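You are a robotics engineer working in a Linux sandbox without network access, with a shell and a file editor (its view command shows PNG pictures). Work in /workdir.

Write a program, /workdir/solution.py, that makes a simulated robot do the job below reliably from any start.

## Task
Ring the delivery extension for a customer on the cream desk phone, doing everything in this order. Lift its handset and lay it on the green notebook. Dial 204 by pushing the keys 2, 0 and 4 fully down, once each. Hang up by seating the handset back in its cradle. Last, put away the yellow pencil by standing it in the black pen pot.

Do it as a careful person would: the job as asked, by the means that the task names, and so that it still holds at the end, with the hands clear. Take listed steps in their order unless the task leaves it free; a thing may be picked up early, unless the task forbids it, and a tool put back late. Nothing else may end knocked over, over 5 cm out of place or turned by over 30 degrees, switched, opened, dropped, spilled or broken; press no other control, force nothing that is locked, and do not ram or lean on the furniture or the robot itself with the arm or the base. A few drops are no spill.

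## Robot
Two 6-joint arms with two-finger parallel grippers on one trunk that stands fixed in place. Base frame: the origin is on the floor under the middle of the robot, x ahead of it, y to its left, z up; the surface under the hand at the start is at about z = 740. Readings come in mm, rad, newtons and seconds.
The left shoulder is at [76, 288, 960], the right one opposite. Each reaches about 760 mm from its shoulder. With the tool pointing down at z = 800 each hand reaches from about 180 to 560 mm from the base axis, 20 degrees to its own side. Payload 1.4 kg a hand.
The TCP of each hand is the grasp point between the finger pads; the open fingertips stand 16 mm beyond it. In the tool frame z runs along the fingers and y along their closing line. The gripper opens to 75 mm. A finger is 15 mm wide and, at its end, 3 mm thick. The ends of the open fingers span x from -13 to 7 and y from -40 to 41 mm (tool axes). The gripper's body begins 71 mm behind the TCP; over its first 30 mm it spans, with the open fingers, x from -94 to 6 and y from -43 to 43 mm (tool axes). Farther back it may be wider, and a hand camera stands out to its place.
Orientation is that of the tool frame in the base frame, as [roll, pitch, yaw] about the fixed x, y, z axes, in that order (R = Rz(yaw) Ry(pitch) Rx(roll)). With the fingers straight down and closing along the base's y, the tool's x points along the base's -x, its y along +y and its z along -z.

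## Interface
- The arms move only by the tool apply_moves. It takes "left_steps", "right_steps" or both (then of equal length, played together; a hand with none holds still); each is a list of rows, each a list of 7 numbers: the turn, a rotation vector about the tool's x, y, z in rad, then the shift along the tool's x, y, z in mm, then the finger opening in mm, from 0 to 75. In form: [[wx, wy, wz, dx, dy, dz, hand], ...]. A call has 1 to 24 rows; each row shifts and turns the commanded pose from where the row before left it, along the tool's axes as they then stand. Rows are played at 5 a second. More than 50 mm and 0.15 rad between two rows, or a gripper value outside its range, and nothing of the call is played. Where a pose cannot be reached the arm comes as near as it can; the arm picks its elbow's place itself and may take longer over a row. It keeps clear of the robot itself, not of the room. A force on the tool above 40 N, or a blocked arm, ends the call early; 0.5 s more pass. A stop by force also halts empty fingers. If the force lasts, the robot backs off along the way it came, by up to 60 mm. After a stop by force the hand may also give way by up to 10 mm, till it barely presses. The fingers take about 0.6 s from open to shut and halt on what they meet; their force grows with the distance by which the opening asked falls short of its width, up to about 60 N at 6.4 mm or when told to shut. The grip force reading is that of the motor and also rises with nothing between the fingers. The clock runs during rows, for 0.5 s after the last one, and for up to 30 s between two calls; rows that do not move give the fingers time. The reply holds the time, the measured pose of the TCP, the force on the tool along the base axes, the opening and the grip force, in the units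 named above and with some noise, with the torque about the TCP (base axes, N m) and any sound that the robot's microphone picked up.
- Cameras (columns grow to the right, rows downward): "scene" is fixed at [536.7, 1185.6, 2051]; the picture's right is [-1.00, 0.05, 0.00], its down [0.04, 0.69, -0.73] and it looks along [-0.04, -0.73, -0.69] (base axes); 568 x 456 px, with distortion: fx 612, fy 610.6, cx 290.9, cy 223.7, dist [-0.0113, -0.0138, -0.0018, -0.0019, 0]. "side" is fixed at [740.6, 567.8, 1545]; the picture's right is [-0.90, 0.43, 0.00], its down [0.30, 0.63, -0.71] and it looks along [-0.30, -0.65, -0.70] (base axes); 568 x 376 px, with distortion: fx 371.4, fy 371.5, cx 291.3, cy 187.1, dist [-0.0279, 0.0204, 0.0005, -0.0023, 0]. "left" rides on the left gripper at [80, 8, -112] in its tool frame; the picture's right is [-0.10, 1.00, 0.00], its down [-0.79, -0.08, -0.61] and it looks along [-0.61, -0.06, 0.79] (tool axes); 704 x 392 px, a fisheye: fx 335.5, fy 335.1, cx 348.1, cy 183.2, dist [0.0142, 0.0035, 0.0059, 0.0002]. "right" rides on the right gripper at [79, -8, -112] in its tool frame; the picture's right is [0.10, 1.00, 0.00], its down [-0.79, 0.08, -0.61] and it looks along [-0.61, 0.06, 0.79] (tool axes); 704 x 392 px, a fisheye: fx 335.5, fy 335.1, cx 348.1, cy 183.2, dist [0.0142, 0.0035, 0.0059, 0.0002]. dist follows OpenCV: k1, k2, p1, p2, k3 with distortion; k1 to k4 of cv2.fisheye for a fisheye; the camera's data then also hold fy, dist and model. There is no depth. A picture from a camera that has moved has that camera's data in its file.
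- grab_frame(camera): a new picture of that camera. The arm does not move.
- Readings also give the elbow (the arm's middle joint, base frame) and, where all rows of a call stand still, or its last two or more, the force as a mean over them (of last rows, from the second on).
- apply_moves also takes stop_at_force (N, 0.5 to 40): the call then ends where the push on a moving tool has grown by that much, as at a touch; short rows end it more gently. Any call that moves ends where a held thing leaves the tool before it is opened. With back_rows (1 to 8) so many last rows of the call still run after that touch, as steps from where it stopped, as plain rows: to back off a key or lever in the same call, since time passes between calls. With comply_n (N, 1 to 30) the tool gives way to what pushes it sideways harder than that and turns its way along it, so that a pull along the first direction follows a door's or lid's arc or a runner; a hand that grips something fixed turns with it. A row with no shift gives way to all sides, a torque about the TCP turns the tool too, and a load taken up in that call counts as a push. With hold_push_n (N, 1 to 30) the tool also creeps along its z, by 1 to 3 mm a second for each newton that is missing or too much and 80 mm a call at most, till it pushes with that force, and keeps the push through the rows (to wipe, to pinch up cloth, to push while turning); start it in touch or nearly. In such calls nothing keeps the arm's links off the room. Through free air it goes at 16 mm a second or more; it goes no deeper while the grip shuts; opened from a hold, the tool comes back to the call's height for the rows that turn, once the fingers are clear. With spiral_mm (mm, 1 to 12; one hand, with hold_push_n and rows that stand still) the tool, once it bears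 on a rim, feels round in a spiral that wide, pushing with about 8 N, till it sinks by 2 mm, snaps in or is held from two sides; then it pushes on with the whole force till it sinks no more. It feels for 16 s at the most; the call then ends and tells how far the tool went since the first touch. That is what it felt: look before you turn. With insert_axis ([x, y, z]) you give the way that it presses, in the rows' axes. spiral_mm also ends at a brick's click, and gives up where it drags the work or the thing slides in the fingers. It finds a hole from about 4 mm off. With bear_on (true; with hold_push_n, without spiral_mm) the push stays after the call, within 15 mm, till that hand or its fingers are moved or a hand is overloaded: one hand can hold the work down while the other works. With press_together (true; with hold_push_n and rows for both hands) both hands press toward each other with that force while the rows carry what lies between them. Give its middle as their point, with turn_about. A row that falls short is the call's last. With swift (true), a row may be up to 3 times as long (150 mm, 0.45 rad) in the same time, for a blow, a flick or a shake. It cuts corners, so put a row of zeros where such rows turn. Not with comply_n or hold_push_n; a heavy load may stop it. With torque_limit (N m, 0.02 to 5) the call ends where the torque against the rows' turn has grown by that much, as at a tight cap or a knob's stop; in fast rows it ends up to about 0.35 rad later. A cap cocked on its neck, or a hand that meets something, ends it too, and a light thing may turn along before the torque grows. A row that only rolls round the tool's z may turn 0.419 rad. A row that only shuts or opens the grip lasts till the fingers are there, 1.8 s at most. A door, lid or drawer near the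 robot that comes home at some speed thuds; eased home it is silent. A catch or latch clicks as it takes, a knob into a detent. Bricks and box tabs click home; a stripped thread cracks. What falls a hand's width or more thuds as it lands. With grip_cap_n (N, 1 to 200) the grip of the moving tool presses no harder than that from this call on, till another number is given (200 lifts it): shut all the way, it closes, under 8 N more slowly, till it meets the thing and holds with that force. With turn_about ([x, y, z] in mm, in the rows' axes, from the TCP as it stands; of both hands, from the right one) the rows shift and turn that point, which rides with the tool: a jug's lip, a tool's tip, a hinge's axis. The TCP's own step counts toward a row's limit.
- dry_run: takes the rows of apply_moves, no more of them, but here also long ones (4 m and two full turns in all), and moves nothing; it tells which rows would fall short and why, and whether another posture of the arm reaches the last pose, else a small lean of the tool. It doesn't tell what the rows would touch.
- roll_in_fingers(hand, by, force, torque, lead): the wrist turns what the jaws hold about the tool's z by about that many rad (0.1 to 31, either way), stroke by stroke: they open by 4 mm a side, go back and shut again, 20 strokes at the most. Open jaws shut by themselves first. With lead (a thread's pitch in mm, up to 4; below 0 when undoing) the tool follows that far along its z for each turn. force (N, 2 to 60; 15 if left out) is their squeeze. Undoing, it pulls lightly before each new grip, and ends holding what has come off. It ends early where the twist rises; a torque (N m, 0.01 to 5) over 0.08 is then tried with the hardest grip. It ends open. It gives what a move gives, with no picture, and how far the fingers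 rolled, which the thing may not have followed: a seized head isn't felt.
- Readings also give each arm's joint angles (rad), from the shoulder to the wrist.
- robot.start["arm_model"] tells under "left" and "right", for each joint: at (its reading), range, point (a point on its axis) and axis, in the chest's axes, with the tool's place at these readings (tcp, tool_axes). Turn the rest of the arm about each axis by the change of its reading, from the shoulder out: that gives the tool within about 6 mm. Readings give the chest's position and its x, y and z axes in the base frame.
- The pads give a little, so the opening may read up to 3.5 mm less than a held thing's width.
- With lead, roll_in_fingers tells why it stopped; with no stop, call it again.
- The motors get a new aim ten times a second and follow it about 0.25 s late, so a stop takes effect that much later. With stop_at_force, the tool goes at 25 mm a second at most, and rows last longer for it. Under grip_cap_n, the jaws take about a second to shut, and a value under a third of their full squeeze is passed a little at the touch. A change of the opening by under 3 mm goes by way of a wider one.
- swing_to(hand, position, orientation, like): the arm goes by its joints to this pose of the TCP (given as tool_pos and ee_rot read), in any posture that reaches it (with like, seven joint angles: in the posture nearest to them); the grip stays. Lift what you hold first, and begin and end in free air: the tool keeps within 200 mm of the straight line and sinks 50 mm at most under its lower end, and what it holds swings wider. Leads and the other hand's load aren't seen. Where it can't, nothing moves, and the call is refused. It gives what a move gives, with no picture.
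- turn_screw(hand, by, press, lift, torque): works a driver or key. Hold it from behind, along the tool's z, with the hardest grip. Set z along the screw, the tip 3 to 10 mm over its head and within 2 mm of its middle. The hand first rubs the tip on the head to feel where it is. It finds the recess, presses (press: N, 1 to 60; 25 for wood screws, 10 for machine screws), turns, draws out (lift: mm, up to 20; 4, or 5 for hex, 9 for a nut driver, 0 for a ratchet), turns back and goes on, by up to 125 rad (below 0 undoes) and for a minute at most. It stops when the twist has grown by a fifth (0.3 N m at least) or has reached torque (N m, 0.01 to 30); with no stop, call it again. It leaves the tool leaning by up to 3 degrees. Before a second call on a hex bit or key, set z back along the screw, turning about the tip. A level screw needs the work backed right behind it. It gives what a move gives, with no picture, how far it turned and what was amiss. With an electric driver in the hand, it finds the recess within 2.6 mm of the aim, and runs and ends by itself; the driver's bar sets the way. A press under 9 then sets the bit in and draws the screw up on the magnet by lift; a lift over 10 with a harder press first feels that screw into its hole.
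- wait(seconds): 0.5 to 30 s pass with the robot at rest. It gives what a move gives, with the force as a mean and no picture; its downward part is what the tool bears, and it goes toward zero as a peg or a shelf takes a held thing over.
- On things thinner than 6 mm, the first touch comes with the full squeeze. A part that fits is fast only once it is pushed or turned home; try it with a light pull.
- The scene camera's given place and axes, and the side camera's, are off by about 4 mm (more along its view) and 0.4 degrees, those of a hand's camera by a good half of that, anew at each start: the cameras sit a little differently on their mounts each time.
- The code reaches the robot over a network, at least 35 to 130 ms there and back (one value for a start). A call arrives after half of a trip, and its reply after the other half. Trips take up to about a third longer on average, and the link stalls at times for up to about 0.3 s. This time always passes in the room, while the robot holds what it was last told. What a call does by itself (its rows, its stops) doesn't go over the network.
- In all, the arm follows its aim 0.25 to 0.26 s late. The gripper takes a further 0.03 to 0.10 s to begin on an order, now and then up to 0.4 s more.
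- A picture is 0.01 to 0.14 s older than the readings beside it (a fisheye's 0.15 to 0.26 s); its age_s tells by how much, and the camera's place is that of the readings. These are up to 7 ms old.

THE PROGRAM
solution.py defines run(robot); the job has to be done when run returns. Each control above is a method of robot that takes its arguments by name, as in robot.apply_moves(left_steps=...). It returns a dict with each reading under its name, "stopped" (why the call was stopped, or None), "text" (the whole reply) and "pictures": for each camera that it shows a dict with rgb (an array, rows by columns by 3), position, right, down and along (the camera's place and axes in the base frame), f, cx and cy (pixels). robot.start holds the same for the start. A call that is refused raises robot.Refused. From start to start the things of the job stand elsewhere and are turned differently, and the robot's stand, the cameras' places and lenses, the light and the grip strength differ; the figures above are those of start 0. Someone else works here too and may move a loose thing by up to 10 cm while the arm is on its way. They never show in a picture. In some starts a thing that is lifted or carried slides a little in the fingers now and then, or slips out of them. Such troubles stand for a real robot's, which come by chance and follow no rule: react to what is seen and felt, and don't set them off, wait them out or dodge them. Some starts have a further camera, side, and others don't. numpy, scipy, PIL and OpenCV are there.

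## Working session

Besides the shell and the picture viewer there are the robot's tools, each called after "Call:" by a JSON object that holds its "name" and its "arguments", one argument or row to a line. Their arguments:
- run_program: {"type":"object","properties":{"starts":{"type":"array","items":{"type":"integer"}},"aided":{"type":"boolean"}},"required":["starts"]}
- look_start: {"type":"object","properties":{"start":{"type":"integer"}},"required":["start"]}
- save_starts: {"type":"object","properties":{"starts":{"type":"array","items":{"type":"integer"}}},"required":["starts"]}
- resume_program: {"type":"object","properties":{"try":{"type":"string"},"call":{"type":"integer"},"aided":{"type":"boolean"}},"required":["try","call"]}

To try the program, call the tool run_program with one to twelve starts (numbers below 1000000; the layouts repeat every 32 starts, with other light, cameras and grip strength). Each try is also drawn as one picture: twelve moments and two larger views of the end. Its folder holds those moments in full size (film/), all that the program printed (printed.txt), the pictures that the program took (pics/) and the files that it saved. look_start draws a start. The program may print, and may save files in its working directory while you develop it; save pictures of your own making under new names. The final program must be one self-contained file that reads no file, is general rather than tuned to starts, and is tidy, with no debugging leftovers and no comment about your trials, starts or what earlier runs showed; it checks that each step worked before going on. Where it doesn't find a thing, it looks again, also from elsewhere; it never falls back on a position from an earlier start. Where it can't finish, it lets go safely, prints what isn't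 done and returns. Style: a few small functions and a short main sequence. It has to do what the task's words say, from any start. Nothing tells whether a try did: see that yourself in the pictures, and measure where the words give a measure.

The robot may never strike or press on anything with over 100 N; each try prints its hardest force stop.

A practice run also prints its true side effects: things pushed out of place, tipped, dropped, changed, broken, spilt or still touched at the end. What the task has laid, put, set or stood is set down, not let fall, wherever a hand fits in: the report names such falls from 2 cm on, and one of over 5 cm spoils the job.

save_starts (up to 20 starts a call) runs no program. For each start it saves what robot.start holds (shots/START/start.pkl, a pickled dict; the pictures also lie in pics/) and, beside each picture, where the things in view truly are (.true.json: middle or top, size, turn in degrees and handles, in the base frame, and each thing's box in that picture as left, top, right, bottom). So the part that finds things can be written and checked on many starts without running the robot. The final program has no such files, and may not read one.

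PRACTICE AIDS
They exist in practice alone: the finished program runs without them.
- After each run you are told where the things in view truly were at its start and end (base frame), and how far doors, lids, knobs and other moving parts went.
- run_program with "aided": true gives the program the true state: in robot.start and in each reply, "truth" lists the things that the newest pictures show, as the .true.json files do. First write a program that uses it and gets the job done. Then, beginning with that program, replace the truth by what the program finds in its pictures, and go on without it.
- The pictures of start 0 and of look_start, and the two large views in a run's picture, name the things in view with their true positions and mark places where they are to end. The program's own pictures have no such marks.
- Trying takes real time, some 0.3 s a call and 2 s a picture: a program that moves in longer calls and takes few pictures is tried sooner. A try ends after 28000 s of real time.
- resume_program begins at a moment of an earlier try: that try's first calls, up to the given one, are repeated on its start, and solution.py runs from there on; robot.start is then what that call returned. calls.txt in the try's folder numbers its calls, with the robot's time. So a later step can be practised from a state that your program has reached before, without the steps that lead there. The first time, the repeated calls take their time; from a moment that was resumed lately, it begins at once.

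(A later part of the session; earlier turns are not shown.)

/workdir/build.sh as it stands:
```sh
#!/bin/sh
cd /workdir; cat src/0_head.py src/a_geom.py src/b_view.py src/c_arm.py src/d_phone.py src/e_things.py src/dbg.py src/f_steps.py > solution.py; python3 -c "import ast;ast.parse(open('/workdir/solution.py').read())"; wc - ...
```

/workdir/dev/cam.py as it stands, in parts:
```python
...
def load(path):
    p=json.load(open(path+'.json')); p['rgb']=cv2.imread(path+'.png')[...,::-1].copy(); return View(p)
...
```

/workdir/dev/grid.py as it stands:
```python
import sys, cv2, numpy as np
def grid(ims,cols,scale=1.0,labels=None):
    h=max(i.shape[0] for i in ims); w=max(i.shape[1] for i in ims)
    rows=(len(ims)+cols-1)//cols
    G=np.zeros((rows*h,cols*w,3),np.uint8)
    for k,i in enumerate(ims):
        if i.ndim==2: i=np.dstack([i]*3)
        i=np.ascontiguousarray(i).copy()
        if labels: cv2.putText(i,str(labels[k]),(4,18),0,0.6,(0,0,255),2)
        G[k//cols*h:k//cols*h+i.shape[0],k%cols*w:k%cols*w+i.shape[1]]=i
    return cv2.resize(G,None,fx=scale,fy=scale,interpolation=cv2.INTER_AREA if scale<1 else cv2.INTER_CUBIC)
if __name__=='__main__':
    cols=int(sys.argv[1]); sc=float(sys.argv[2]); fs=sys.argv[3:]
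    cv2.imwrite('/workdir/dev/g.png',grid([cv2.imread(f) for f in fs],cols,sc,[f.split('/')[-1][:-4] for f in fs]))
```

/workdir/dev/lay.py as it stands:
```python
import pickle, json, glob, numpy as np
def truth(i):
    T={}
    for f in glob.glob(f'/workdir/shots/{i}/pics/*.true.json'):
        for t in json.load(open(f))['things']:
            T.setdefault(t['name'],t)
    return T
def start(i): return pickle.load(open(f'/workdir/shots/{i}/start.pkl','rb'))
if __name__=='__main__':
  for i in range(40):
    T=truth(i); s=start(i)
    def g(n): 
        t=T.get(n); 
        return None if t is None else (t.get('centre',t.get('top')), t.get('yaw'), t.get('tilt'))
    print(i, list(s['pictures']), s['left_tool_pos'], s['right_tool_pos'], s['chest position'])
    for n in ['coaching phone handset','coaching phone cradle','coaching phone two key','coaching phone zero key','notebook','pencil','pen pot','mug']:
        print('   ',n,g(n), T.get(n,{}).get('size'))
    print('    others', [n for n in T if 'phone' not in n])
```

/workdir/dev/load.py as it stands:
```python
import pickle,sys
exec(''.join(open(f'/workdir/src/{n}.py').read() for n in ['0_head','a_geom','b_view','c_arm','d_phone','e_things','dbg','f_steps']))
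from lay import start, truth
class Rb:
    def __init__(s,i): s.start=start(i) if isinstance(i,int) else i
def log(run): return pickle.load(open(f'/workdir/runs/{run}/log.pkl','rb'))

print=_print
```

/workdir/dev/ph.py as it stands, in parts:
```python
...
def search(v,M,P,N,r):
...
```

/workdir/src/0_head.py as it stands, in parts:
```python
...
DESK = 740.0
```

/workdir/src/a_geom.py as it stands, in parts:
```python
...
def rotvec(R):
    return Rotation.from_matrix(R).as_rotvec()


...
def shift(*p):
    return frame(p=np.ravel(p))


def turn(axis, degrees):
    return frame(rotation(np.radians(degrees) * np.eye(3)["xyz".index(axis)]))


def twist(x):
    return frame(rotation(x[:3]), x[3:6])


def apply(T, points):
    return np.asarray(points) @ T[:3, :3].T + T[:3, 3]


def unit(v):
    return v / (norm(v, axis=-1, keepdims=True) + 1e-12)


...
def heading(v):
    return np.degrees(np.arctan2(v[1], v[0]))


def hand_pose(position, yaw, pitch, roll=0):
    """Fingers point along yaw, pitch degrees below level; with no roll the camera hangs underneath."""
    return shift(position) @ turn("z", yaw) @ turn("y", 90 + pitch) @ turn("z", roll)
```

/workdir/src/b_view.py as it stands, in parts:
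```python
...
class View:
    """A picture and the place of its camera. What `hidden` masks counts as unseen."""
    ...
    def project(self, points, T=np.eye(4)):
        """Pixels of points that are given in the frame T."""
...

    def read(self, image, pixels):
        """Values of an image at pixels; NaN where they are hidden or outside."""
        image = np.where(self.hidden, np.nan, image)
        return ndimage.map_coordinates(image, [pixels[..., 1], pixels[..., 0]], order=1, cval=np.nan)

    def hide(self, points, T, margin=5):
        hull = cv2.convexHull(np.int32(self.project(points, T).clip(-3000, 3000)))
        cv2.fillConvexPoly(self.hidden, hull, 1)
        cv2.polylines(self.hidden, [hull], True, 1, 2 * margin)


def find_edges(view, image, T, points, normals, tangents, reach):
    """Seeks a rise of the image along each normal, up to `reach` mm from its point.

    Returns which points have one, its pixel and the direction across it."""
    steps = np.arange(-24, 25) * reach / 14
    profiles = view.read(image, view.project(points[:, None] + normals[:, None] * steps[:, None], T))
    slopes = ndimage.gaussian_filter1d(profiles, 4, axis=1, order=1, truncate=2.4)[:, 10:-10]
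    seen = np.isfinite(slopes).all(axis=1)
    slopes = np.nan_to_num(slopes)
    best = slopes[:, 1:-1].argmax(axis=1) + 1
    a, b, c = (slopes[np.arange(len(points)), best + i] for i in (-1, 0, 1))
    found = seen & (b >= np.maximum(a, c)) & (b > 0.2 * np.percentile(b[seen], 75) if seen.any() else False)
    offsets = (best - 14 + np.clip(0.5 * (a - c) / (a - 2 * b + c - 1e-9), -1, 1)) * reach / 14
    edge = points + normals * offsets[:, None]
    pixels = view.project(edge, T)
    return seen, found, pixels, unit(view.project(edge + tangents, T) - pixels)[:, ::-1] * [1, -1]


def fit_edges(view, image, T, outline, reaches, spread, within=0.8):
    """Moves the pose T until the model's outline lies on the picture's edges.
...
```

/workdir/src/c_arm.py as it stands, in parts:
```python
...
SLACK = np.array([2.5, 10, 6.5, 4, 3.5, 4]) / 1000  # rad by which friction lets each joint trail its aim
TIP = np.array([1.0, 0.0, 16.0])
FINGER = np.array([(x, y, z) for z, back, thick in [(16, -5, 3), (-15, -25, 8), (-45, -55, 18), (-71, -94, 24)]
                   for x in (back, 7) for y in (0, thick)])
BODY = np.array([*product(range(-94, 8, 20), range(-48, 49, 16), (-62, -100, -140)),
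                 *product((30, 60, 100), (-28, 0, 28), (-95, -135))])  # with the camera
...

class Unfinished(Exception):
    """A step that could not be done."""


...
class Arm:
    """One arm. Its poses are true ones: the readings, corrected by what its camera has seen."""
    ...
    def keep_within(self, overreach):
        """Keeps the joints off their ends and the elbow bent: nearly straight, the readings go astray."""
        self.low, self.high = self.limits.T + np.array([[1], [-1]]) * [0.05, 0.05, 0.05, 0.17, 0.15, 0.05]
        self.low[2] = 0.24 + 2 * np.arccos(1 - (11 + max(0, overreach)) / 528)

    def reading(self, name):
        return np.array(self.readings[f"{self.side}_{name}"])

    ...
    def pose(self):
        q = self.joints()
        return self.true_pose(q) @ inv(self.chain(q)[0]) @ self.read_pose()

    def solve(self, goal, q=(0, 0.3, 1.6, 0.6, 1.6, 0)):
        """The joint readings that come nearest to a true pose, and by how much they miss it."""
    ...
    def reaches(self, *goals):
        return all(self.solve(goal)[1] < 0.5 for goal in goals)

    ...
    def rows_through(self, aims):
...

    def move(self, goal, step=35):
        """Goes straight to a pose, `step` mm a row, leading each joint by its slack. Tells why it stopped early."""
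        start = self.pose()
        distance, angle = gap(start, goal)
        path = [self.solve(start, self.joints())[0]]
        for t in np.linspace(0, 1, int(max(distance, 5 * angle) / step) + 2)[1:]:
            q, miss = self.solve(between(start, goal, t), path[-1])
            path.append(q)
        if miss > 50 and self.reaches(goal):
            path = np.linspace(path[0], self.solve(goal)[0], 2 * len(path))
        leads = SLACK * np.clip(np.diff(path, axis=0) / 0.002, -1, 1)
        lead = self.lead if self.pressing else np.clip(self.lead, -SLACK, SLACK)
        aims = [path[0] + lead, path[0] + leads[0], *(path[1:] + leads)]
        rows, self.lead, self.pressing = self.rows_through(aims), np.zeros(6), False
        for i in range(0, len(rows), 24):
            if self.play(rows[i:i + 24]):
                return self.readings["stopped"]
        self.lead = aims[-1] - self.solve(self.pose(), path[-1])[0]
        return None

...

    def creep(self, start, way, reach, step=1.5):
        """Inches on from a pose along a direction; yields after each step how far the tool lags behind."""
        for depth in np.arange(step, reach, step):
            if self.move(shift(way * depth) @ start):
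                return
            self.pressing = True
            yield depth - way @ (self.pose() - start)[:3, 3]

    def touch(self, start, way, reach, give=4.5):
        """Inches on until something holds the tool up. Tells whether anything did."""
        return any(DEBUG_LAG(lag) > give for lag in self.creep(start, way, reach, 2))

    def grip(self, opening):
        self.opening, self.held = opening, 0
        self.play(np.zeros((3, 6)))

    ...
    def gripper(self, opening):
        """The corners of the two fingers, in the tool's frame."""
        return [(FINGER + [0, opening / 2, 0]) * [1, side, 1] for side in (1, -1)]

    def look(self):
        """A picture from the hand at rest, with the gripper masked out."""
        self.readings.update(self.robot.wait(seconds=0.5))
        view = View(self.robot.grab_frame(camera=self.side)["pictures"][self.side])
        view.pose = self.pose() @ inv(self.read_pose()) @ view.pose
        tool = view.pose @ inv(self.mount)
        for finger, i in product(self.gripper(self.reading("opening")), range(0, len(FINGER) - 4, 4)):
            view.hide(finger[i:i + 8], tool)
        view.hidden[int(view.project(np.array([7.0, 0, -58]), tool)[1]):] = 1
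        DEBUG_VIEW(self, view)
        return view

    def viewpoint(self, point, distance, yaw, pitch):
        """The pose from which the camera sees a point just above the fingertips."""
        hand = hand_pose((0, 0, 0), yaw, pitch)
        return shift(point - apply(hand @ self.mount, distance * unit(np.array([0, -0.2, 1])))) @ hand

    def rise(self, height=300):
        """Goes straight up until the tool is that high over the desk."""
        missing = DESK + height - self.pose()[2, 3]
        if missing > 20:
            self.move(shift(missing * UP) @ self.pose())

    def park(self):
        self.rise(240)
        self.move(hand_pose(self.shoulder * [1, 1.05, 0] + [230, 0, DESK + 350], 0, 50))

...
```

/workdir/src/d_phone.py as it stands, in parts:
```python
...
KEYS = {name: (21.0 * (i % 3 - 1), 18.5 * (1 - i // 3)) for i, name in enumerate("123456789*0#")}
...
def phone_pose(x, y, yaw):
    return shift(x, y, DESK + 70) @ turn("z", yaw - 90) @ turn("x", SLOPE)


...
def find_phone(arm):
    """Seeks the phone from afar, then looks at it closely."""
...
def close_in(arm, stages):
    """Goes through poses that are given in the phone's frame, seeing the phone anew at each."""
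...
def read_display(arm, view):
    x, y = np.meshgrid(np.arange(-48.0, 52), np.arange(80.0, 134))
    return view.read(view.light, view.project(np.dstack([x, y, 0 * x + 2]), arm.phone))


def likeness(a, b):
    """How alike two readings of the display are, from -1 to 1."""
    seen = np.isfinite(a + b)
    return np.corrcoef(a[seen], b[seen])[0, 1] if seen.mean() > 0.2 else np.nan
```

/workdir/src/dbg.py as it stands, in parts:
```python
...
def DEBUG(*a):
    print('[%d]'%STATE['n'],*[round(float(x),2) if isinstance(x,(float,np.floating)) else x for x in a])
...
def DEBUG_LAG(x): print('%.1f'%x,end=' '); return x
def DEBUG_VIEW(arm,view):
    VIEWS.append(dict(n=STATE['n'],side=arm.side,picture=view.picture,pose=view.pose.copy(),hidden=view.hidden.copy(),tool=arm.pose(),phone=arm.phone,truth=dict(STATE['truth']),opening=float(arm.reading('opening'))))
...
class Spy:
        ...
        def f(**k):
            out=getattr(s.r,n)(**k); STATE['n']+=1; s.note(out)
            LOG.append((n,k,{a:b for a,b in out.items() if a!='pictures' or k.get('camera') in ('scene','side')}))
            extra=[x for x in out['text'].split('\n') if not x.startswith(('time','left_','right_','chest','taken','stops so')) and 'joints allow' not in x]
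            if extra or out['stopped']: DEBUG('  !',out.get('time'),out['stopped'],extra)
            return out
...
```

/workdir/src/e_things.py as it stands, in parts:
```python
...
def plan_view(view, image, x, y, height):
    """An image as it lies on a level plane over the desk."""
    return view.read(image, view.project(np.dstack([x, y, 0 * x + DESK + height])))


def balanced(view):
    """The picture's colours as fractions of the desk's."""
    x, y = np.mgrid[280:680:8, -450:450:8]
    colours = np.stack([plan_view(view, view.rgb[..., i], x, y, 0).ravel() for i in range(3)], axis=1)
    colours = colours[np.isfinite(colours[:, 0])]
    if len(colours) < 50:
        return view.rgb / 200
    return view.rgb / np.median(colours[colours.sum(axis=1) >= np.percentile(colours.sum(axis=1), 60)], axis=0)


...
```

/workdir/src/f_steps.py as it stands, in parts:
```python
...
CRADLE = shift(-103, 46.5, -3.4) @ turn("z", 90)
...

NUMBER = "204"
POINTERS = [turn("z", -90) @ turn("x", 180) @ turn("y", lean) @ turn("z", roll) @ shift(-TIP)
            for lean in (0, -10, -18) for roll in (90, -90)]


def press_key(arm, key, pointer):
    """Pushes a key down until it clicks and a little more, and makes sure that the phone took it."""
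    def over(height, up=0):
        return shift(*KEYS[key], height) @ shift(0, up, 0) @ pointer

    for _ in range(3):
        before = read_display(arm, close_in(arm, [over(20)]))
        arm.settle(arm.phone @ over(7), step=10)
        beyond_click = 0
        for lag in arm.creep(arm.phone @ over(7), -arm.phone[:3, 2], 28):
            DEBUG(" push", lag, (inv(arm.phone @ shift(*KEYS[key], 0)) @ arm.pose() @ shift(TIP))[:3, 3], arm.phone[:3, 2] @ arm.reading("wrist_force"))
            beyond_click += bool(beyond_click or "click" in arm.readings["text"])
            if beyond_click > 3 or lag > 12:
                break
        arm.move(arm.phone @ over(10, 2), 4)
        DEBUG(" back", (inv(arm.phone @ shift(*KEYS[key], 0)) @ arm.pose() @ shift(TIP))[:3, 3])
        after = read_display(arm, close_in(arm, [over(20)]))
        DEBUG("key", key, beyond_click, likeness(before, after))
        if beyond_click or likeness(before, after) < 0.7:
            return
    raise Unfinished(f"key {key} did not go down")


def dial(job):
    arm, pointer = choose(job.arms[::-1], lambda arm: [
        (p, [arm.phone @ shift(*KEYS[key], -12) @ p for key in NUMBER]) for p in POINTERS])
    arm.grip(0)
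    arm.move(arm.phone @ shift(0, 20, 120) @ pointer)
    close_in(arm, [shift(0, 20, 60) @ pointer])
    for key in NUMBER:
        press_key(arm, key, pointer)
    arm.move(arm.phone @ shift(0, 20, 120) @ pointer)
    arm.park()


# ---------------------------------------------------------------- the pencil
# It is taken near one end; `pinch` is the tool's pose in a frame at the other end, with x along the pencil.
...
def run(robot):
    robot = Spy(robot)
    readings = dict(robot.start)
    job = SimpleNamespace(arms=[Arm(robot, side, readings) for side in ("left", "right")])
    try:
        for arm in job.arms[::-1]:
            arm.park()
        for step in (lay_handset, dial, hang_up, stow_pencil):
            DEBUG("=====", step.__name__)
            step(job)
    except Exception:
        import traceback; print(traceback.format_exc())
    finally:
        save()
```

View /workdir/dev/g.png

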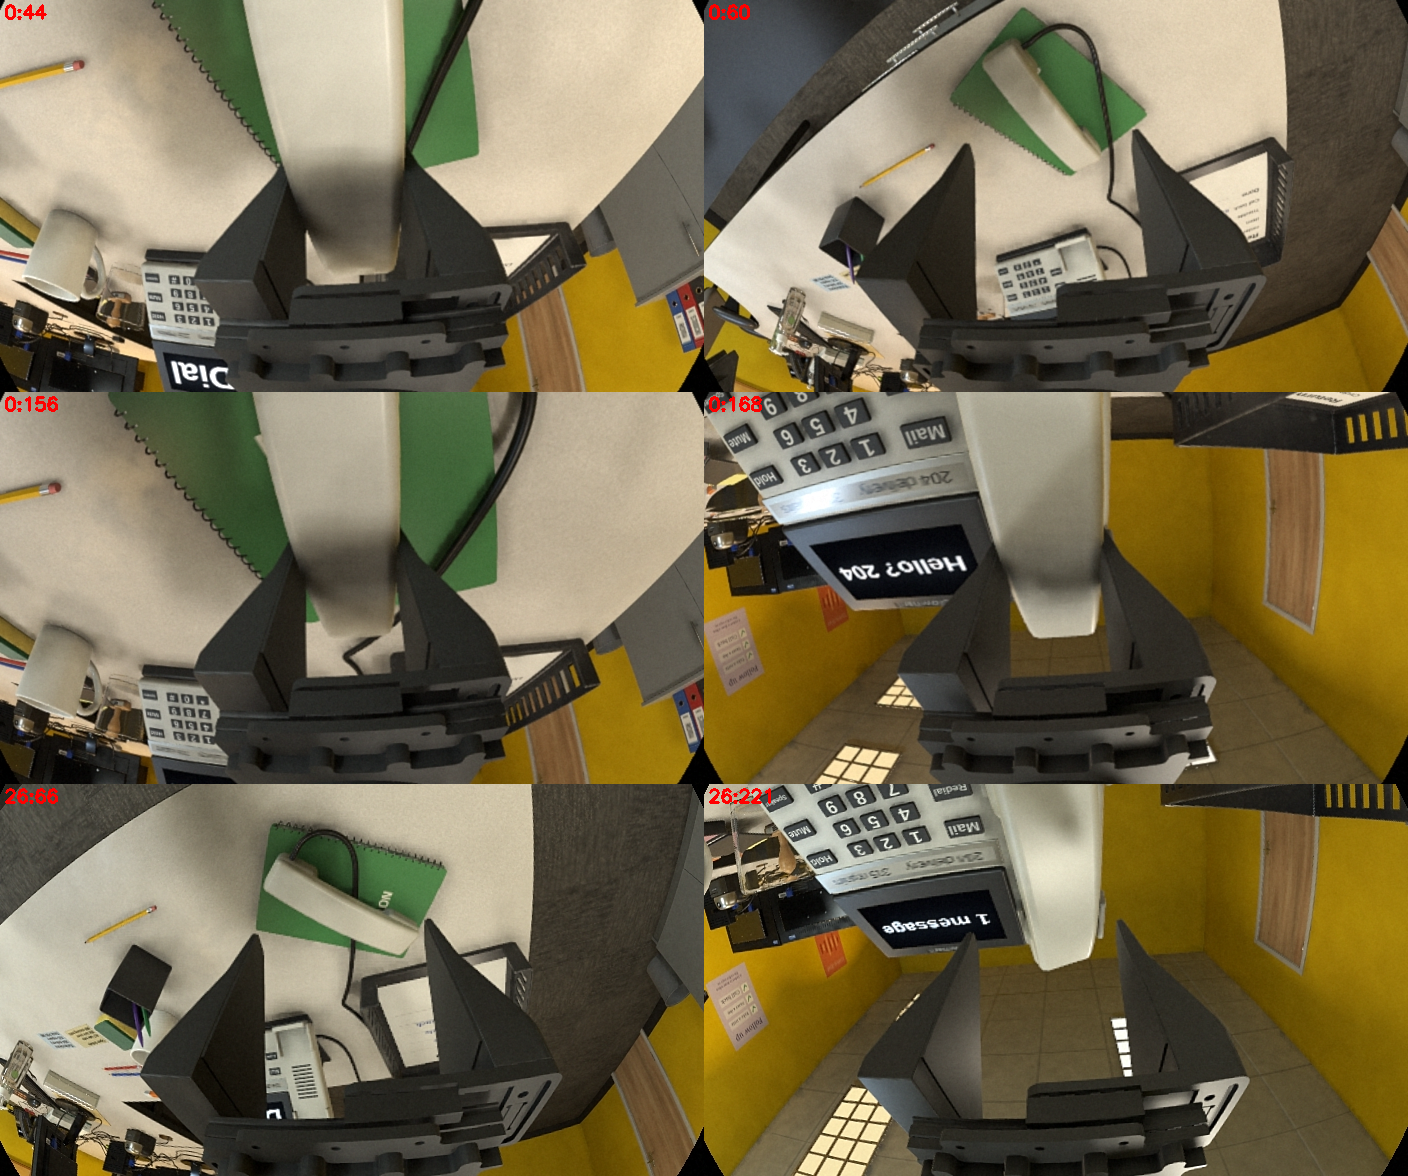

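```bash
cd /workdir/dev && cat > hs2.py <<'E'
exec(open('load.py').read())
from grid import grid
import glob
def true_handset(t):
    # yaw = heading of its own x (across); tilt about that axis
    return shift(t['centre'])@turn('z',t['yaw']+90)@turn('y',-t['tilt'])@shift(0,0,-19.5)
if __name__=='__main__':
  ims=[]
  for run,n in (('010_start26',66),('010_start5',68),('010_start17',68),('010_start17',73),('010_start8',8),('010_start15',8)):
    L=log(run); v=min(L['views'],key=lambda v:abs(v['n']-n)); V=View(v['picture'],v['pose'])
    T=true_handset(v['truth']['coaching phone handset'])
    B=np.array(list(product((-98,98),(-24,24),(0,39)))); px=V.project(B,T); c=px.mean(0); r=110
    M=np.array([[2.5,0,-2.5*(c[0]-r)],[0,2.5,-2.5*(c[1]-r*.8)]]); im=cv2.warpAffine(v['picture']['rgb'][...,::-1],M,(550,440),flags=cv2.INTER_CUBIC)
    for p in px: cv2.circle(im,tuple(np.int32(M@np.r_[p,1])),2,(0,0,255),-1)
    ims.append(im)
  cv2.imwrite('g.png',grid(ims,3,1))
E
python3 hs2.py
```

```text
(no output)
```

View /workdir/dev/g.png

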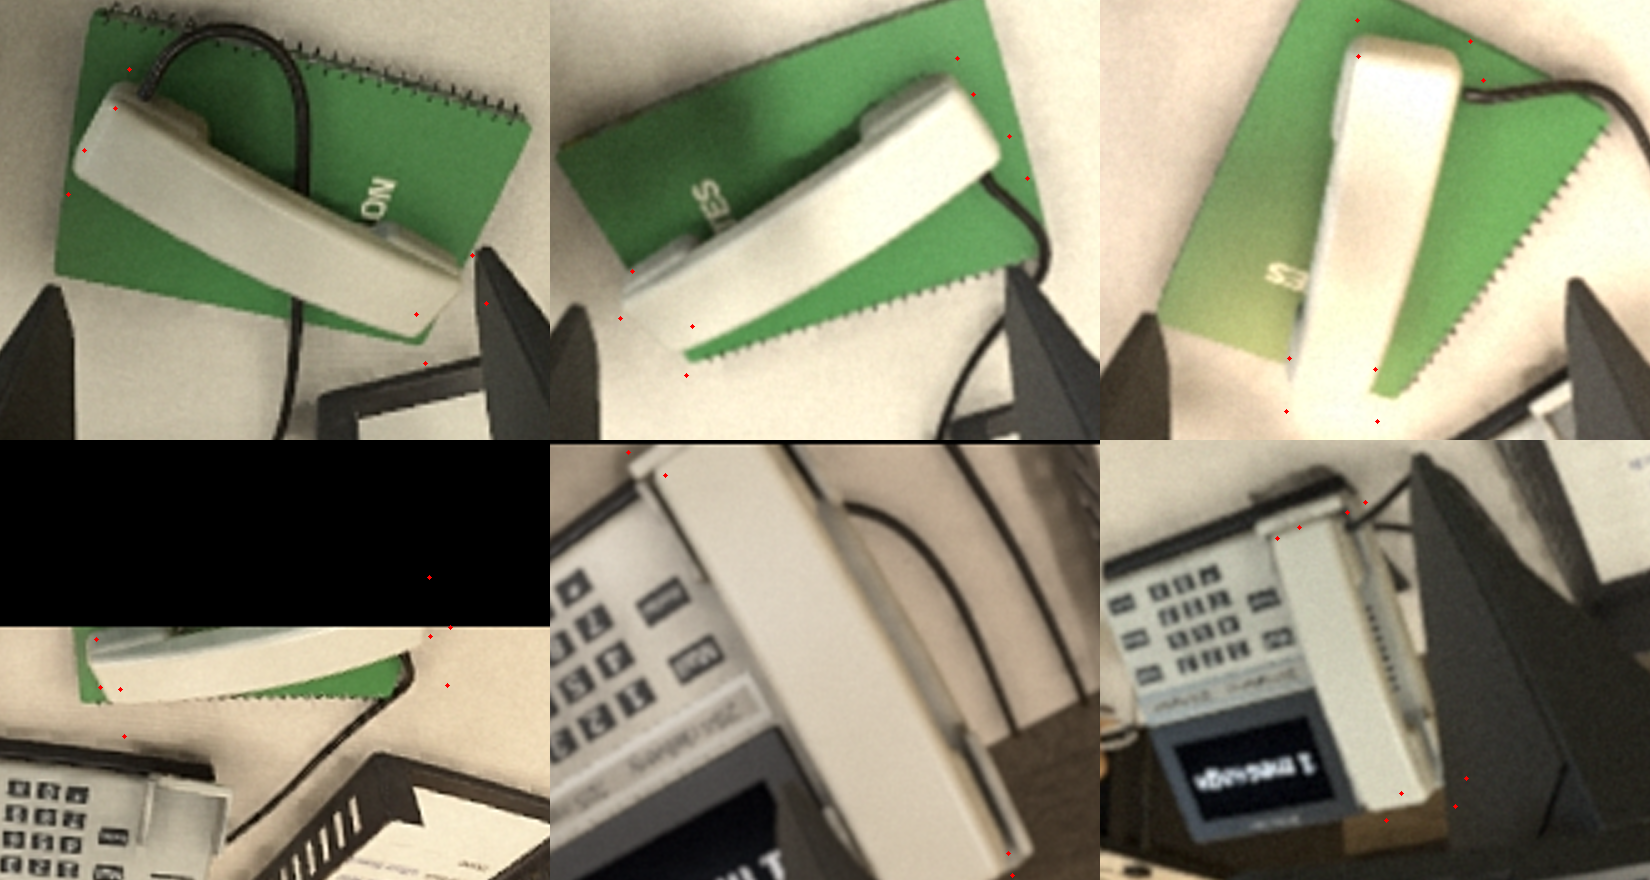

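```bash
cd /workdir && python3 - <<'E'
p='src/b_view.py'; s=open(p).read()
old=s[s.index('    def read(self, image, pixels):'):s.index('    def hide(')]
new='''    def read(self, image, pixels):
        """Values of a grey or colour image at pixels; NaN where they are hidden or outside."""
        if image.ndim == 3:
            return np.stack([self.read(image[..., i], pixels) for i in range(3)], axis=-1)
        image = np.where(self.hidden, np.nan, image)
        return ndimage.map_coordinates(image, [pixels[..., 1], pixels[..., 0]], order=1, cval=np.nan)

'''
s=s.replace(old,new)
s=s.replace('''    """Seeks a rise of the image along each normal, up to `reach` mm from its point.
''','''    """Seeks a rise of a grey image, or any change of a colour image, along each normal, up to `reach` mm away.
''')
s=s.replace('''[:, 10:-10]
    seen''','''[:, 10:-10]
    if image.ndim == 3:
        slopes = norm(slopes, axis=2)
    seen''')
open(p,'w').write(s)
p='src/e_things.py'; s=open(p).read()
s=s.replace("np.stack([plan_view(view, view.rgb[..., i], x, y, 0).ravel() for i in range(3)], axis=1)","plan_view(view, view.rgb, x, y, 0).reshape(-1, 3)")
open(p,'w').write(s)
E
cd dev; cat > fing2.py <<'E'
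exec(open('load.py').read())
FINGER_RIM = np.array([(-37.3,0,-32.8), (-20.9,0,-5.8), (-4.5,0,14.7), (6.8,0,14.4), (6.8,2.6,14.4), (7.5,7,-13), (7.5,9.8,-19.8), (7.5,15.2,-32.8)])
def finger_outline(eye):
    rims = [(FINGER_RIM + [0, 37.5, 0]) * [1, side, 1] for side in (1, -1)]
    points, normals, tangents = [], [], []
    for side in (1,-1):
        for a, b in pairwise((FINGER_RIM + [0, 37.5, 0]) * [1, side, 1]):
            for point in np.linspace(a, b, int(norm(b - a) / 4) + 4)[1:-1]:
                points.append(point); tangents.append(unit(b-a)); normals.append(side*unit(np.cross(b-a,point-eye)))
    return np.array(points), np.array(normals), np.array(tangents)
out={'left':[],'right':[]}
for i in range(40):
    s=start(i)
    for side in ('left','right'):
        a=Arm(Rb(i),side,dict(s)); v=View(s['pictures'][side],a.mount)
        # fit about the camera
        T,ag,seen=fit_edges(v,np.sqrt(v.rgb.max(axis=2)),np.eye(4),finger_outline,(8,6,4,2,1.5),(.15,.15,.15,3,3,3))
        out[side].append((ag/seen,*(apply(T,TIP)-TIP)))
np.set_printoptions(precision=2)
for side in out:
    o=np.array(out[side]); g=o[:,0]>.8
    print(side,g.sum(),o[g,1:].mean(0),o[g,1:].std(0),np.sort(o[:,0]))
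print(out['right'][15],out['right'][0],out['right'][26],seen)
E
python3 fing2.py
```

```text
left 24 [ 0.17 -0.33 -0.12] [1.67 1.5  1.96] [0.47 0.49 0.5  0.53 0.56 0.56 0.68 0.71 0.71 0.73 0.74 0.77 0.78 0.78 0.79 0.79 0.81 0.82 0.85 0.86 0.86 0.87 0.87 0.87 0.88 0.88 0.88 0.9  0.91 0.92 0.92 0.92 0.94
 0.95 0.96 0.97 0.99 0.99 0.99 1.  ]
right 16 [-0.15 -0.02  0.25] [1.98 1.41 1.45] [0.44 0.62 0.62 0.62 0.62 0.62 0.63 0.63 0.64 0.67 0.71 0.71 0.72 0.73 0.73 0.76 0.76 0.76 0.76 0.76 0.77 0.79 0.79 0.79 0.81 0.81 0.83 0.83 0.85 0.85 0.86 0.94 0.95
 0.95 0.96 0.96 0.97 0.99 0.99 0.99]
(np.float64(0.8461538461538461), np.float64(4.600866460331612), np.float64(-1.310206321693298), np.float64(-2.005565864060177)) (np.float64(0.7564102564102564), np.float64(2.3426404435847195), np.float64(-2.476394976832507), np.float64(-1.6247240068497248)) (np.float64(0.9615384615384616), np.float64(-2.094844084981414), np.float64(-0.5744706112839109), np.float64(0.3057110970265384)) 78
```

```bash
cd /workdir && python3 - <<'E'
p='src/c_arm.py'; s=open(p).read()
s=s.replace('''BODY = np.array''','''FINGER_RIM = np.array([(-37.3, 0, -32.8), (-20.9, 0, -5.8), (-4.5, 0, 14.7), (6.8, 0, 14.4), (6.8, 2.6, 14.4),
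                       (7.5, 7, -13), (7.5, 9.8, -19.8), (7.5, 15.2, -32.8)])  # as its camera sees it
BODY = np.array''')
s=s.replace('''class Unfinished(''','''def finger_outline(eye):
    points, normals, tangents = [], [], []
    for side in (1, -1):
        for a, b in pairwise((FINGER_RIM + [0, 37.5, 0]) * [1, side, 1]):
            for point in np.linspace(a, b, int(norm(b - a) / 4) + 4)[1:-1]:
                points.append(point)
                normals.append(side * np.cross(b - a, point - eye))
                tangents.append(b - a)
    return np.array(points), unit(np.array(normals)), unit(np.array(tangents))


class Unfinished(''')
s=s.replace('''    def move(self, goal, step=35):
        """Goes straight to a pose, `step` mm a row, leading each joint by its slack. Tells why it stopped early."""''','''    def move(self, goal, step=35, lead=None):
        """Goes straight to a pose, `step` mm a row. Tells why it stopped early.

        Each joint's aim runs ahead of it by its slack, or by the given lead."""''')
s=s.replace('''        leads = SLACK * np.clip(np.diff(path, axis=0) / 0.002, -1, 1)
        lead = self.lead if self.pressing else np.clip(self.lead, -SLACK, SLACK)
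        aims = [path[0] + lead, path[0] + leads[0], *(path[1:] + leads)]
        rows, self.lead, self.pressing = self.rows_through(aims), np.zeros(6), False
''','''        if lead is None:
            leads = SLACK * np.clip(np.diff(path, axis=0) / 0.002, -1, 1)
            last = self.lead if self.pressing else np.clip(self.lead, -SLACK, SLACK)  # what lies beyond it is sag
            aims = [path[0] + last, path[0] + leads[0], *(path[1:] + leads)]
        else:
            aims = [path[0] + self.lead, path[-1] + lead]
        rows, self.lead, self.pressing = self.rows_through(aims), np.zeros(6), lead is not None
''')
old=s[s.index('    def creep('):s.index('    def grip(')]
s=s.replace(old,'''    def creep(self, start, way, reach, step=1.5):
        """Runs up to a pose and inches on, with no joint turning back. Yields how far the tool lags after each step."""
        self.move(start)
        lead = self.lead
        for depth in np.arange(step, reach, step):
            if self.move(shift(way * depth) @ start, lead=lead):
                return
            yield depth - way @ (self.pose() - start)[:3, 3]

    def touch(self, start, way, reach, give=4):
        """Inches on until something holds the tool up. Tells whether anything did."""
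        return any(DEBUG_LAG(lag) > give for lag in self.creep(start, way, reach, 2))

''')
old=s[s.index('    def look('):s.index('    def viewpoint(')]
s=s.replace(old,'''    def picture(self):
        self.readings.update(self.robot.wait(seconds=0.5))
        return self.robot.grab_frame(camera=self.side)["pictures"][self.side]

    def look(self):
        """A view from the hand at rest, with the gripper masked out."""
        view = View(self.picture(), self.pose() @ self.mount)
        for finger, i in product(self.gripper(self.reading("opening")), range(0, len(FINGER) - 4, 4)):
            view.hide(finger[i:i + 8], self.pose())
        view.hidden[int(view.project(np.array([7.0, 0, -58]), self.pose())[1]):] = 1
        DEBUG_VIEW(self, view)
        return view

    def align_camera(self):
        """Learns how the camera sits on the hand from where it sees the open fingers against the desk."""
        self.rise(210)
        self.grip(75)
        lightest = 0
        for x, y in [(340, 0.5), (340, 1.1), (440, 0.8), (300, 0.8)]:
            self.move(hand_pose([x, y * self.shoulder[1], DESK + 210], 0, 100))
            view = View(self.picture(), self.mount)
            lightest = np.maximum(lightest, np.sqrt(view.rgb.max(axis=2)))
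            T, agree, seen = fit_edges(view, lightest, np.eye(4), finger_outline, (8, 6, 4, 2, 1.5), (0.15,) * 3 + (3,) * 3)
            DEBUG("align", self.side, agree, seen, apply(T, TIP) - TIP)
            if agree > 0.9 * seen:
                break
        self.mount = inv(T) @ self.mount

''')
open(p,'w').write(s)

p='src/f_steps.py'; s=open(p).read()
old=s[s.index('NUMBER = "204"'):s.index('# ---------------------------------------------------------------- the pencil')]
s=s.replace(old,'''NUMBER = "204"


def pointer_for(arm, key):
    """The tool's pose with its shut tip on a key, in the phone's frame; None if out of reach.

    It is the steepest that the arm reaches, so that the wrist stays above the things on the desk."""
    side = np.sign(arm.shoulder[1])
    for lean, yaw in product(range(20, -16, -5), (12, 20)):
        pointer = (shift(*KEYS[key], 0) @ turn("y", side * yaw) @ hand_pose([0, 0, 0], 90, 90 + lean, -side * 90)
                   @ shift(4 - TIP[0], 0, -TIP[2]))
        if arm.reaches(arm.phone @ shift(0, 0, -14) @ pointer, arm.phone @ shift(0, 0, 25) @ pointer):
            return pointer
    return None


def press_key(arm, key, pointer):
    """Pushes a key down until it clicks and a little more, and makes sure that the phone took it."""
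    def over(height, up=0):
        return shift(0, up, height) @ pointer

    for _ in range(3):
        before = read_display(arm, close_in(arm, [over(20)]))
        arm.move(arm.phone @ over(13))
        beyond_click = 0
        for lag in arm.creep(arm.phone @ over(7), -arm.phone[:3, 2], 28):
            DEBUG(" push", lag, inv(arm.phone)[:3] @ arm.pose() @ inv(pointer) @ [*KEYS[key], 0, 1] - [*KEYS[key], 0], arm.phone[:3, 2] @ arm.reading("wrist_force"))
            beyond_click += bool(beyond_click or "click" in arm.readings["text"])
            if beyond_click > 3 or lag > 12:
                break
        arm.move(arm.phone @ over(10, 5), 4)
        DEBUG(" back", inv(arm.phone)[:3] @ arm.pose() @ inv(pointer) @ [*KEYS[key], 0, 1] - [*KEYS[key], 0])
        after = read_display(arm, close_in(arm, [over(20)]))
        DEBUG("key", key, beyond_click, likeness(before, after))
        if beyond_click or likeness(before, after) < 0.7:
            return
    raise Unfinished(f"key {key} did not go down")


def dial(job):
    for arm in job.arms[::-1]:
        if arm.phone is None:
            find_phone(arm)
        if all(pointer_for(arm, key) is not None for key in NUMBER):
            break
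        arm.park()
    arm.grip(0)
    pointer = pointer_for(arm, NUMBER[0])
    arm.move(arm.phone @ shift(0, 30, 100) @ pointer)
    close_in(arm, [shift(0, 10, 55) @ pointer])
    for key in NUMBER:
        pointer = pointer_for(arm, key)
        DEBUG("pointer", key, (arm.phone @ pointer)[:3, 2].round(2).tolist())
        press_key(arm, key, pointer)
    arm.move(arm.phone @ shift(0, 30, 100) @ pointer)
    arm.park()


''')
s=s.replace('''        for arm in job.arms[::-1]:
            arm.park()
        for step''','''        for arm in job.arms[::-1]:
            arm.park()
        for arm in job.arms:
            arm.align_camera()
            arm.park()
        for step''')
open(p,'w').write(s)
E
cd dev; cat > t9.py <<'E'
exec(open('load.py').read())
np.set_printoptions(precision=2)
s=start(0)
for x,y,yaw in ((681,-11,0),(681,39,0),(681,89,0),(681,139,0),(731,-11,0),(731,39,0),(731,89,0),(489,474,45)):
    c=apply(shift(x,y,0)@turn('z',yaw),[-16,-103,0]); ph=phone_pose(c[0],c[1],yaw)
    for side in ('right','left'):
      for ov in (0,20):
        a=Arm(Rb(0),side,dict(s)); a.keep_within(ov); a.base=np.array([ov,0,0.]); a.offsets[3]=np.radians(ov/4.3); a.phone=ph; out=[]
        for key in '204':
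            p=pointer_for(a,key)
            if p is None: out.append(None); continue
            T=ph@p; W=apply(T,[[-44,0,-130],[-44,0,-170],[-44,0,-240]])
            out.append(f"{np.degrees(np.arcsin(-T[2,2])):.0f}/{heading(T[:3,2])-yaw:.0f} z{W[1,2]:.0f}")
        if any(out): print(x,y,side,ov,out)
print(T, apply(inv(ph)@T,[[7,0,16],[-5,0,16],[80,0,-112]]))
a=Arm(Rb(0),'right',dict(s)); print([a.solve(hand_pose([x, y * a.shoulder[1], DESK + 210], 0, 100))[1] for x, y in [(340, 0.5), (340, 1.1), (440, 0.8), (300, 0.8)]])
E
python3 t9.py
```

```text
681 -11 right 0 ['54/-20 z979', '59/-22 z946', '54/-20 z965']
681 -11 right 20 ['54/-20 z979', '59/-22 z946', '54/-20 z965']
681 39 right 0 ['49/-18 z970', '44/-17 z916', '44/-17 z944']
681 39 right 20 ['44/-17 z959', '39/-16 z904', '39/-16 z932']
681 39 left 0 ['24/13 z906', '24/13 z863', '29/14 z906']
681 39 left 20 [None, '24/13 z863', '29/14 z906']
681 89 right 0 ['39/-16 z947', '34/-14 z891', '34/-14 z920']
681 89 right 20 ['34/-14 z934', '34/-14 z891', '34/-14 z920']
681 89 left 0 ['34/14 z934', '29/14 z878', '34/14 z920']
681 89 left 20 ['34/14 z934', '29/14 z878', '34/14 z920']
681 139 right 0 ['29/-14 z920', '29/-14 z878', '29/-14 z906']
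681 139 right 20 ['29/-14 z920', '24/-13 z863', '24/-13 z892']
681 139 left 0 ['44/17 z959', '39/16 z904', '44/17 z944']
681 139 left 20 ['39/16 z947', '34/14 z891', '44/17 z944']
731 -11 right 0 ['39/-16 z947', '49/-18 z927', '44/-17 z944']
731 -11 right 20 ['39/-16 z947', '49/-18 z927', '39/-16 z932']
731 39 right 0 ['34/-14 z934', '44/-17 z916', '34/-14 z920']
731 39 right 20 ['34/-14 z934', '44/-17 z916', '34/-14 z920']
731 89 right 0 ['24/-13 z906', '39/-16 z904', '24/-13 z892']
731 89 right 20 ['24/-13 z906', '34/-14 z891', '24/-13 z892']
731 89 left 0 [None, '29/14 z878', '29/14 z906']
731 89 left 20 [None, '29/14 z878', '29/14 z906']
[[  0.16  -0.5    0.85 701.89]
 [ -0.98   0.04   0.2    0.79]
 [ -0.13  -0.86  -0.49 817.38]
 [  0.     0.     0.     1.  ]] [[ 395.07 -104.    121.86]
 [ 385.42  -98.31  117.57]
 [ 395.42 -152.31  261.07]]
[np.float64(9.434375607732958), np.float64(4.788694547263298), np.float64(32.598162650050156), np.float64(0.011622409964850798)]
```

```bash
cd /workdir && sed -i 's/turn("y", side \* yaw)/turn("y", -side * yaw)/' src/f_steps.py && sed -i 's/\[(340, 0.5), (340, 1.1), (440, 0.8), (300, 0.8)\]/[(330, 0.5), (330, 1.1), (400, 0.8), (280, 0.8)]/; s/DESK + 210\], 0, 100/DESK + 200], 0, 95/; s/self.rise(210)/self.rise(200)/' src/c_arm.py && cd dev && sed -i 's/\[(340, 0.5), (340, 1.1), (440, 0.8), (300, 0.8)\]/[(330, 0.5), (330, 1.1), (400, 0.8), (280, 0.8)]/; s/DESK + 210\], 0, 100/DESK + 200], 0, 95/' t9.py && sed -i 's/^print(T, apply.*/a.side; a=Arm(Rb(0),"right",dict(s)); a.phone=ph=phone_pose(665,-100,0); T=pointer_for(a,"2"); print(apply(T,[[7,0,16],[-5,0,16],[80,0,-112]]))/' t9.py && python3 t9.py
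```

```text
681 -11 right 0 ['59/22 z977', '59/22 z935', '59/22 z963']
681 -11 right 20 ['59/22 z977', '59/22 z935', '59/22 z963']
681 -11 left 0 ['32/-24 z915', '42/-27 z897', '39/-16 z921']
681 -11 left 20 ['29/-14 z909', '42/-27 z897', '39/-16 z921']
681 39 right 0 ['54/20 z969', '59/22 z935', '54/20 z954']
681 39 right 20 ['54/20 z969', '59/22 z935', '54/20 z954']
681 39 left 0 ['42/-27 z939', '51/-32 z918', '49/-18 z944']
681 39 left 20 ['39/-16 z936', '49/-18 z916', '47/-29 z936']
681 89 right 0 ['49/18 z959', '59/22 z935', '51/32 z946']
681 89 right 20 ['49/18 z959', '59/22 z935', '51/32 z946']
681 89 left 0 ['49/-18 z959', '59/-22 z935', '54/-20 z954']
681 89 left 20 ['49/-18 z959', '56/-35 z927', '54/-20 z954']
681 139 right 0 ['44/17 z948', '54/20 z926', '44/17 z933']
681 139 right 20 ['44/17 z948', '54/20 z926', '44/17 z933']
681 139 left 0 ['54/-20 z969', '59/-22 z935', '59/-22 z963']
681 139 left 20 ['54/-20 z969', '59/-22 z935', '59/-22 z963']
731 -11 right 0 ['44/17 z948', '54/20 z926', '49/18 z944']
731 -11 right 20 ['44/17 z948', '54/20 z926', '49/18 z944']
731 39 right 0 ['39/16 z936', '54/20 z926', '44/17 z933']
731 39 right 20 ['39/16 z936', '49/18 z916', '44/17 z933']
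731 39 left 0 [None, '34/-14 z880', '32/-24 z900']
731 39 left 20 [None, '34/-14 z880', '29/-14 z895']
731 89 right 0 ['34/14 z923', '49/18 z916', '39/16 z921']
731 89 right 20 ['34/14 z923', '49/18 z916', '37/25 z913']
731 89 left 0 ['32/-24 z915', '44/-17 z905', '39/-16 z921']
731 89 left 20 ['32/-24 z915', '44/-17 z905', '39/-16 z921']
489 474 left 0 ['59/-22 z977', '56/-35 z927', '59/-22 z963']
489 474 left 20 ['59/-22 z977', '56/-35 z927', '59/-22 z963']
[[ -9.78  18.5    2.08]
 [  1.96  18.5   -0.42]
 [-54.98  40.73 140.56]]
[np.float64(0.0019321412495661348), np.float64(0.001958628475459609), np.float64(1.436779305010642), np.float64(0.0009031571924240887)]
```

```bash
cd /workdir/dev && cat > hs3.py <<'E'
exec(open('hs2.py').read().split("if __name__")[0])
import re
def outline(m,eye):
    top,arch,half,thick,cuph,cupz,ear,mouth,endz=m
    def zt(x): return top-arch*(x/98)**2
    rings=[]
    for x in np.linspace(-88,88,23):
        for side in (1,-1):
            low=(x,side*cuph,cupz) if abs(x)>58 else (x,side*half,zt(x)-thick)
            rings.append(([(x,side*half,zt(x)),low],(0,side,0)))
    for y in np.linspace(-15,15,6):
        for x in (ear,-mouth):
            rings.append(([(x,y,endz),(x,y,cupz)],(np.sign(x),0,0)))
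    P=np.array([r[0] for r in rings]); N=np.array([r[1] for r in rings],float)
    ang=np.arctan2(np.einsum('ijk,ik->ij',P-eye,N),eye[2]-P[...,2])
    return P[np.arange(len(P)),ang.argmax(1)],N,np.cross(N,[0,0,1])
m=np.array([37,8,21.5,10,23.5,3,97,97,28.])
data=[]
for run in sorted(glob.glob('../runs/009*')+glob.glob('../runs/010*')):
    L=pickle.load(open(run+'/log.pkl','rb')); txt=open(run+'/debug.txt').read()
    n_take=int(re.search(r'\[(\d+)\] take',txt)[1]); finds=[int(x) for x in re.findall(r'\[(\d+)\] find',txt)]
    ph=[int(x) for x in re.findall(r'\[(\d+)\] left offs',txt)]
    for v in L['views']:
        V=View(v['picture'],v['pose']); V.hidden=v['hidden']
        if v['n'] in ph and v['n']<n_take: data.append((run[8:],v['n'],V,v['phone']@CRADLE,(.3,.3,.3,.5,1,.5)))
        elif v['n'] in finds: data.append((run[8:],v['n'],V,true_handset(v['truth']['coaching phone handset']),(.7,.7,2,8,8,3)))
print(len(data))
X=[np.zeros(6) for d in data]
for it in range(3):
    obs=[]
    for k,(run,n,V,T0,sp) in enumerate(data):
        img=np.sqrt(V.rgb)
        T,ag,seen=fit_edges(V,img,T0,lambda eye:outline(m,eye),(8,6,4,3,2) if sp[3]>2 else (4,3,2),sp,1.0)
        eye=apply(inv(T),V.pose[:3,3]); P,N,Tn=outline(m,eye); sn,f,px,ac=find_edges(V,img,T,P,N,Tn,3)
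        D=inv(T0)@T; X[k]=np.r_[np.degrees(rotvec(D[:3,:3])),D[:3,3]]/sp
        obs.append((k,eye,f,px,ac,ag,seen,T))
    def res(z):
        out=[z[9:]]
        for k,eye,f,px,ac,*_ in obs:
            run,n,V,T0,sp=data[k]; x=z[9+6*k:15+6*k]*sp; x[:3]=np.radians(x[:3])
            out.append(np.sum((V.project(outline(z[:9],eye)[0][f],T0@twist(x))-px[f])*ac[f],axis=1)/0.6)
        return np.concatenate(out)
    from scipy.sparse import lil_matrix
    z0=np.r_[m,np.concatenate(X)]; r0=res(z0); S=lil_matrix((len(r0),len(z0))); r=6*len(X)
    for j in range(r): S[j,9+j]=1
    for k,eye,f,*_ in obs: S[r:r+f.sum(),:9]=1; S[r:r+f.sum(),9+6*k:15+6*k]=1; r+=f.sum()
    sol=least_squares(res,z0,jac_sparsity=S,loss='cauchy',f_scale=2,max_nfev=25,x_scale='jac'); m=sol.x[:9]
    print(m,np.median(abs(sol.fun[6*len(X):]))*.6,np.mean([o[5]/o[6] for o in obs]))
ims=[]
for k in (0,1,2,3,4,6,7,8,9):
    run,n,V,T0,sp=data[k]; T=obs[k][7]; P=outline(m,obs[k][1])[0]; px=V.project(P,T); c=V.project(np.array([0,0,30.]),T); s=1.6 if k%6 in (1,2,3) else 2.3
    M=np.array([[s,0,250-s*c[0]],[0,s,260-s*c[1]]]); im=cv2.warpAffine(V.picture['rgb'][...,::-1],M,(500,500),flags=cv2.INTER_CUBIC)
    for p in px: cv2.circle(im,tuple(np.int32(M@np.r_[p,1])),2,(0,0,255),-1)
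    ims.append(im)
cv2.imwrite('g.png',grid(ims,3,.9))
E
time python3 hs3.py
```

```text
61
[38.  14.2 21.7 10.8 23.5  4.9 97.2 97.1 28.2] 0.2591461226707483 0.7068644729047893
[38.2 13.5 21.8 10.6 23.6  6.4 97.2 97.1 28. ] 0.2523488775956686 0.7825056038693222
[38.5 13.6 21.8 10.7 23.8  7.6 97.5 97.  28.1] 0.24922845319409842 0.7895145745794774
real	0m31.208s
user	0m30.052s
sys	0m0.847s
```

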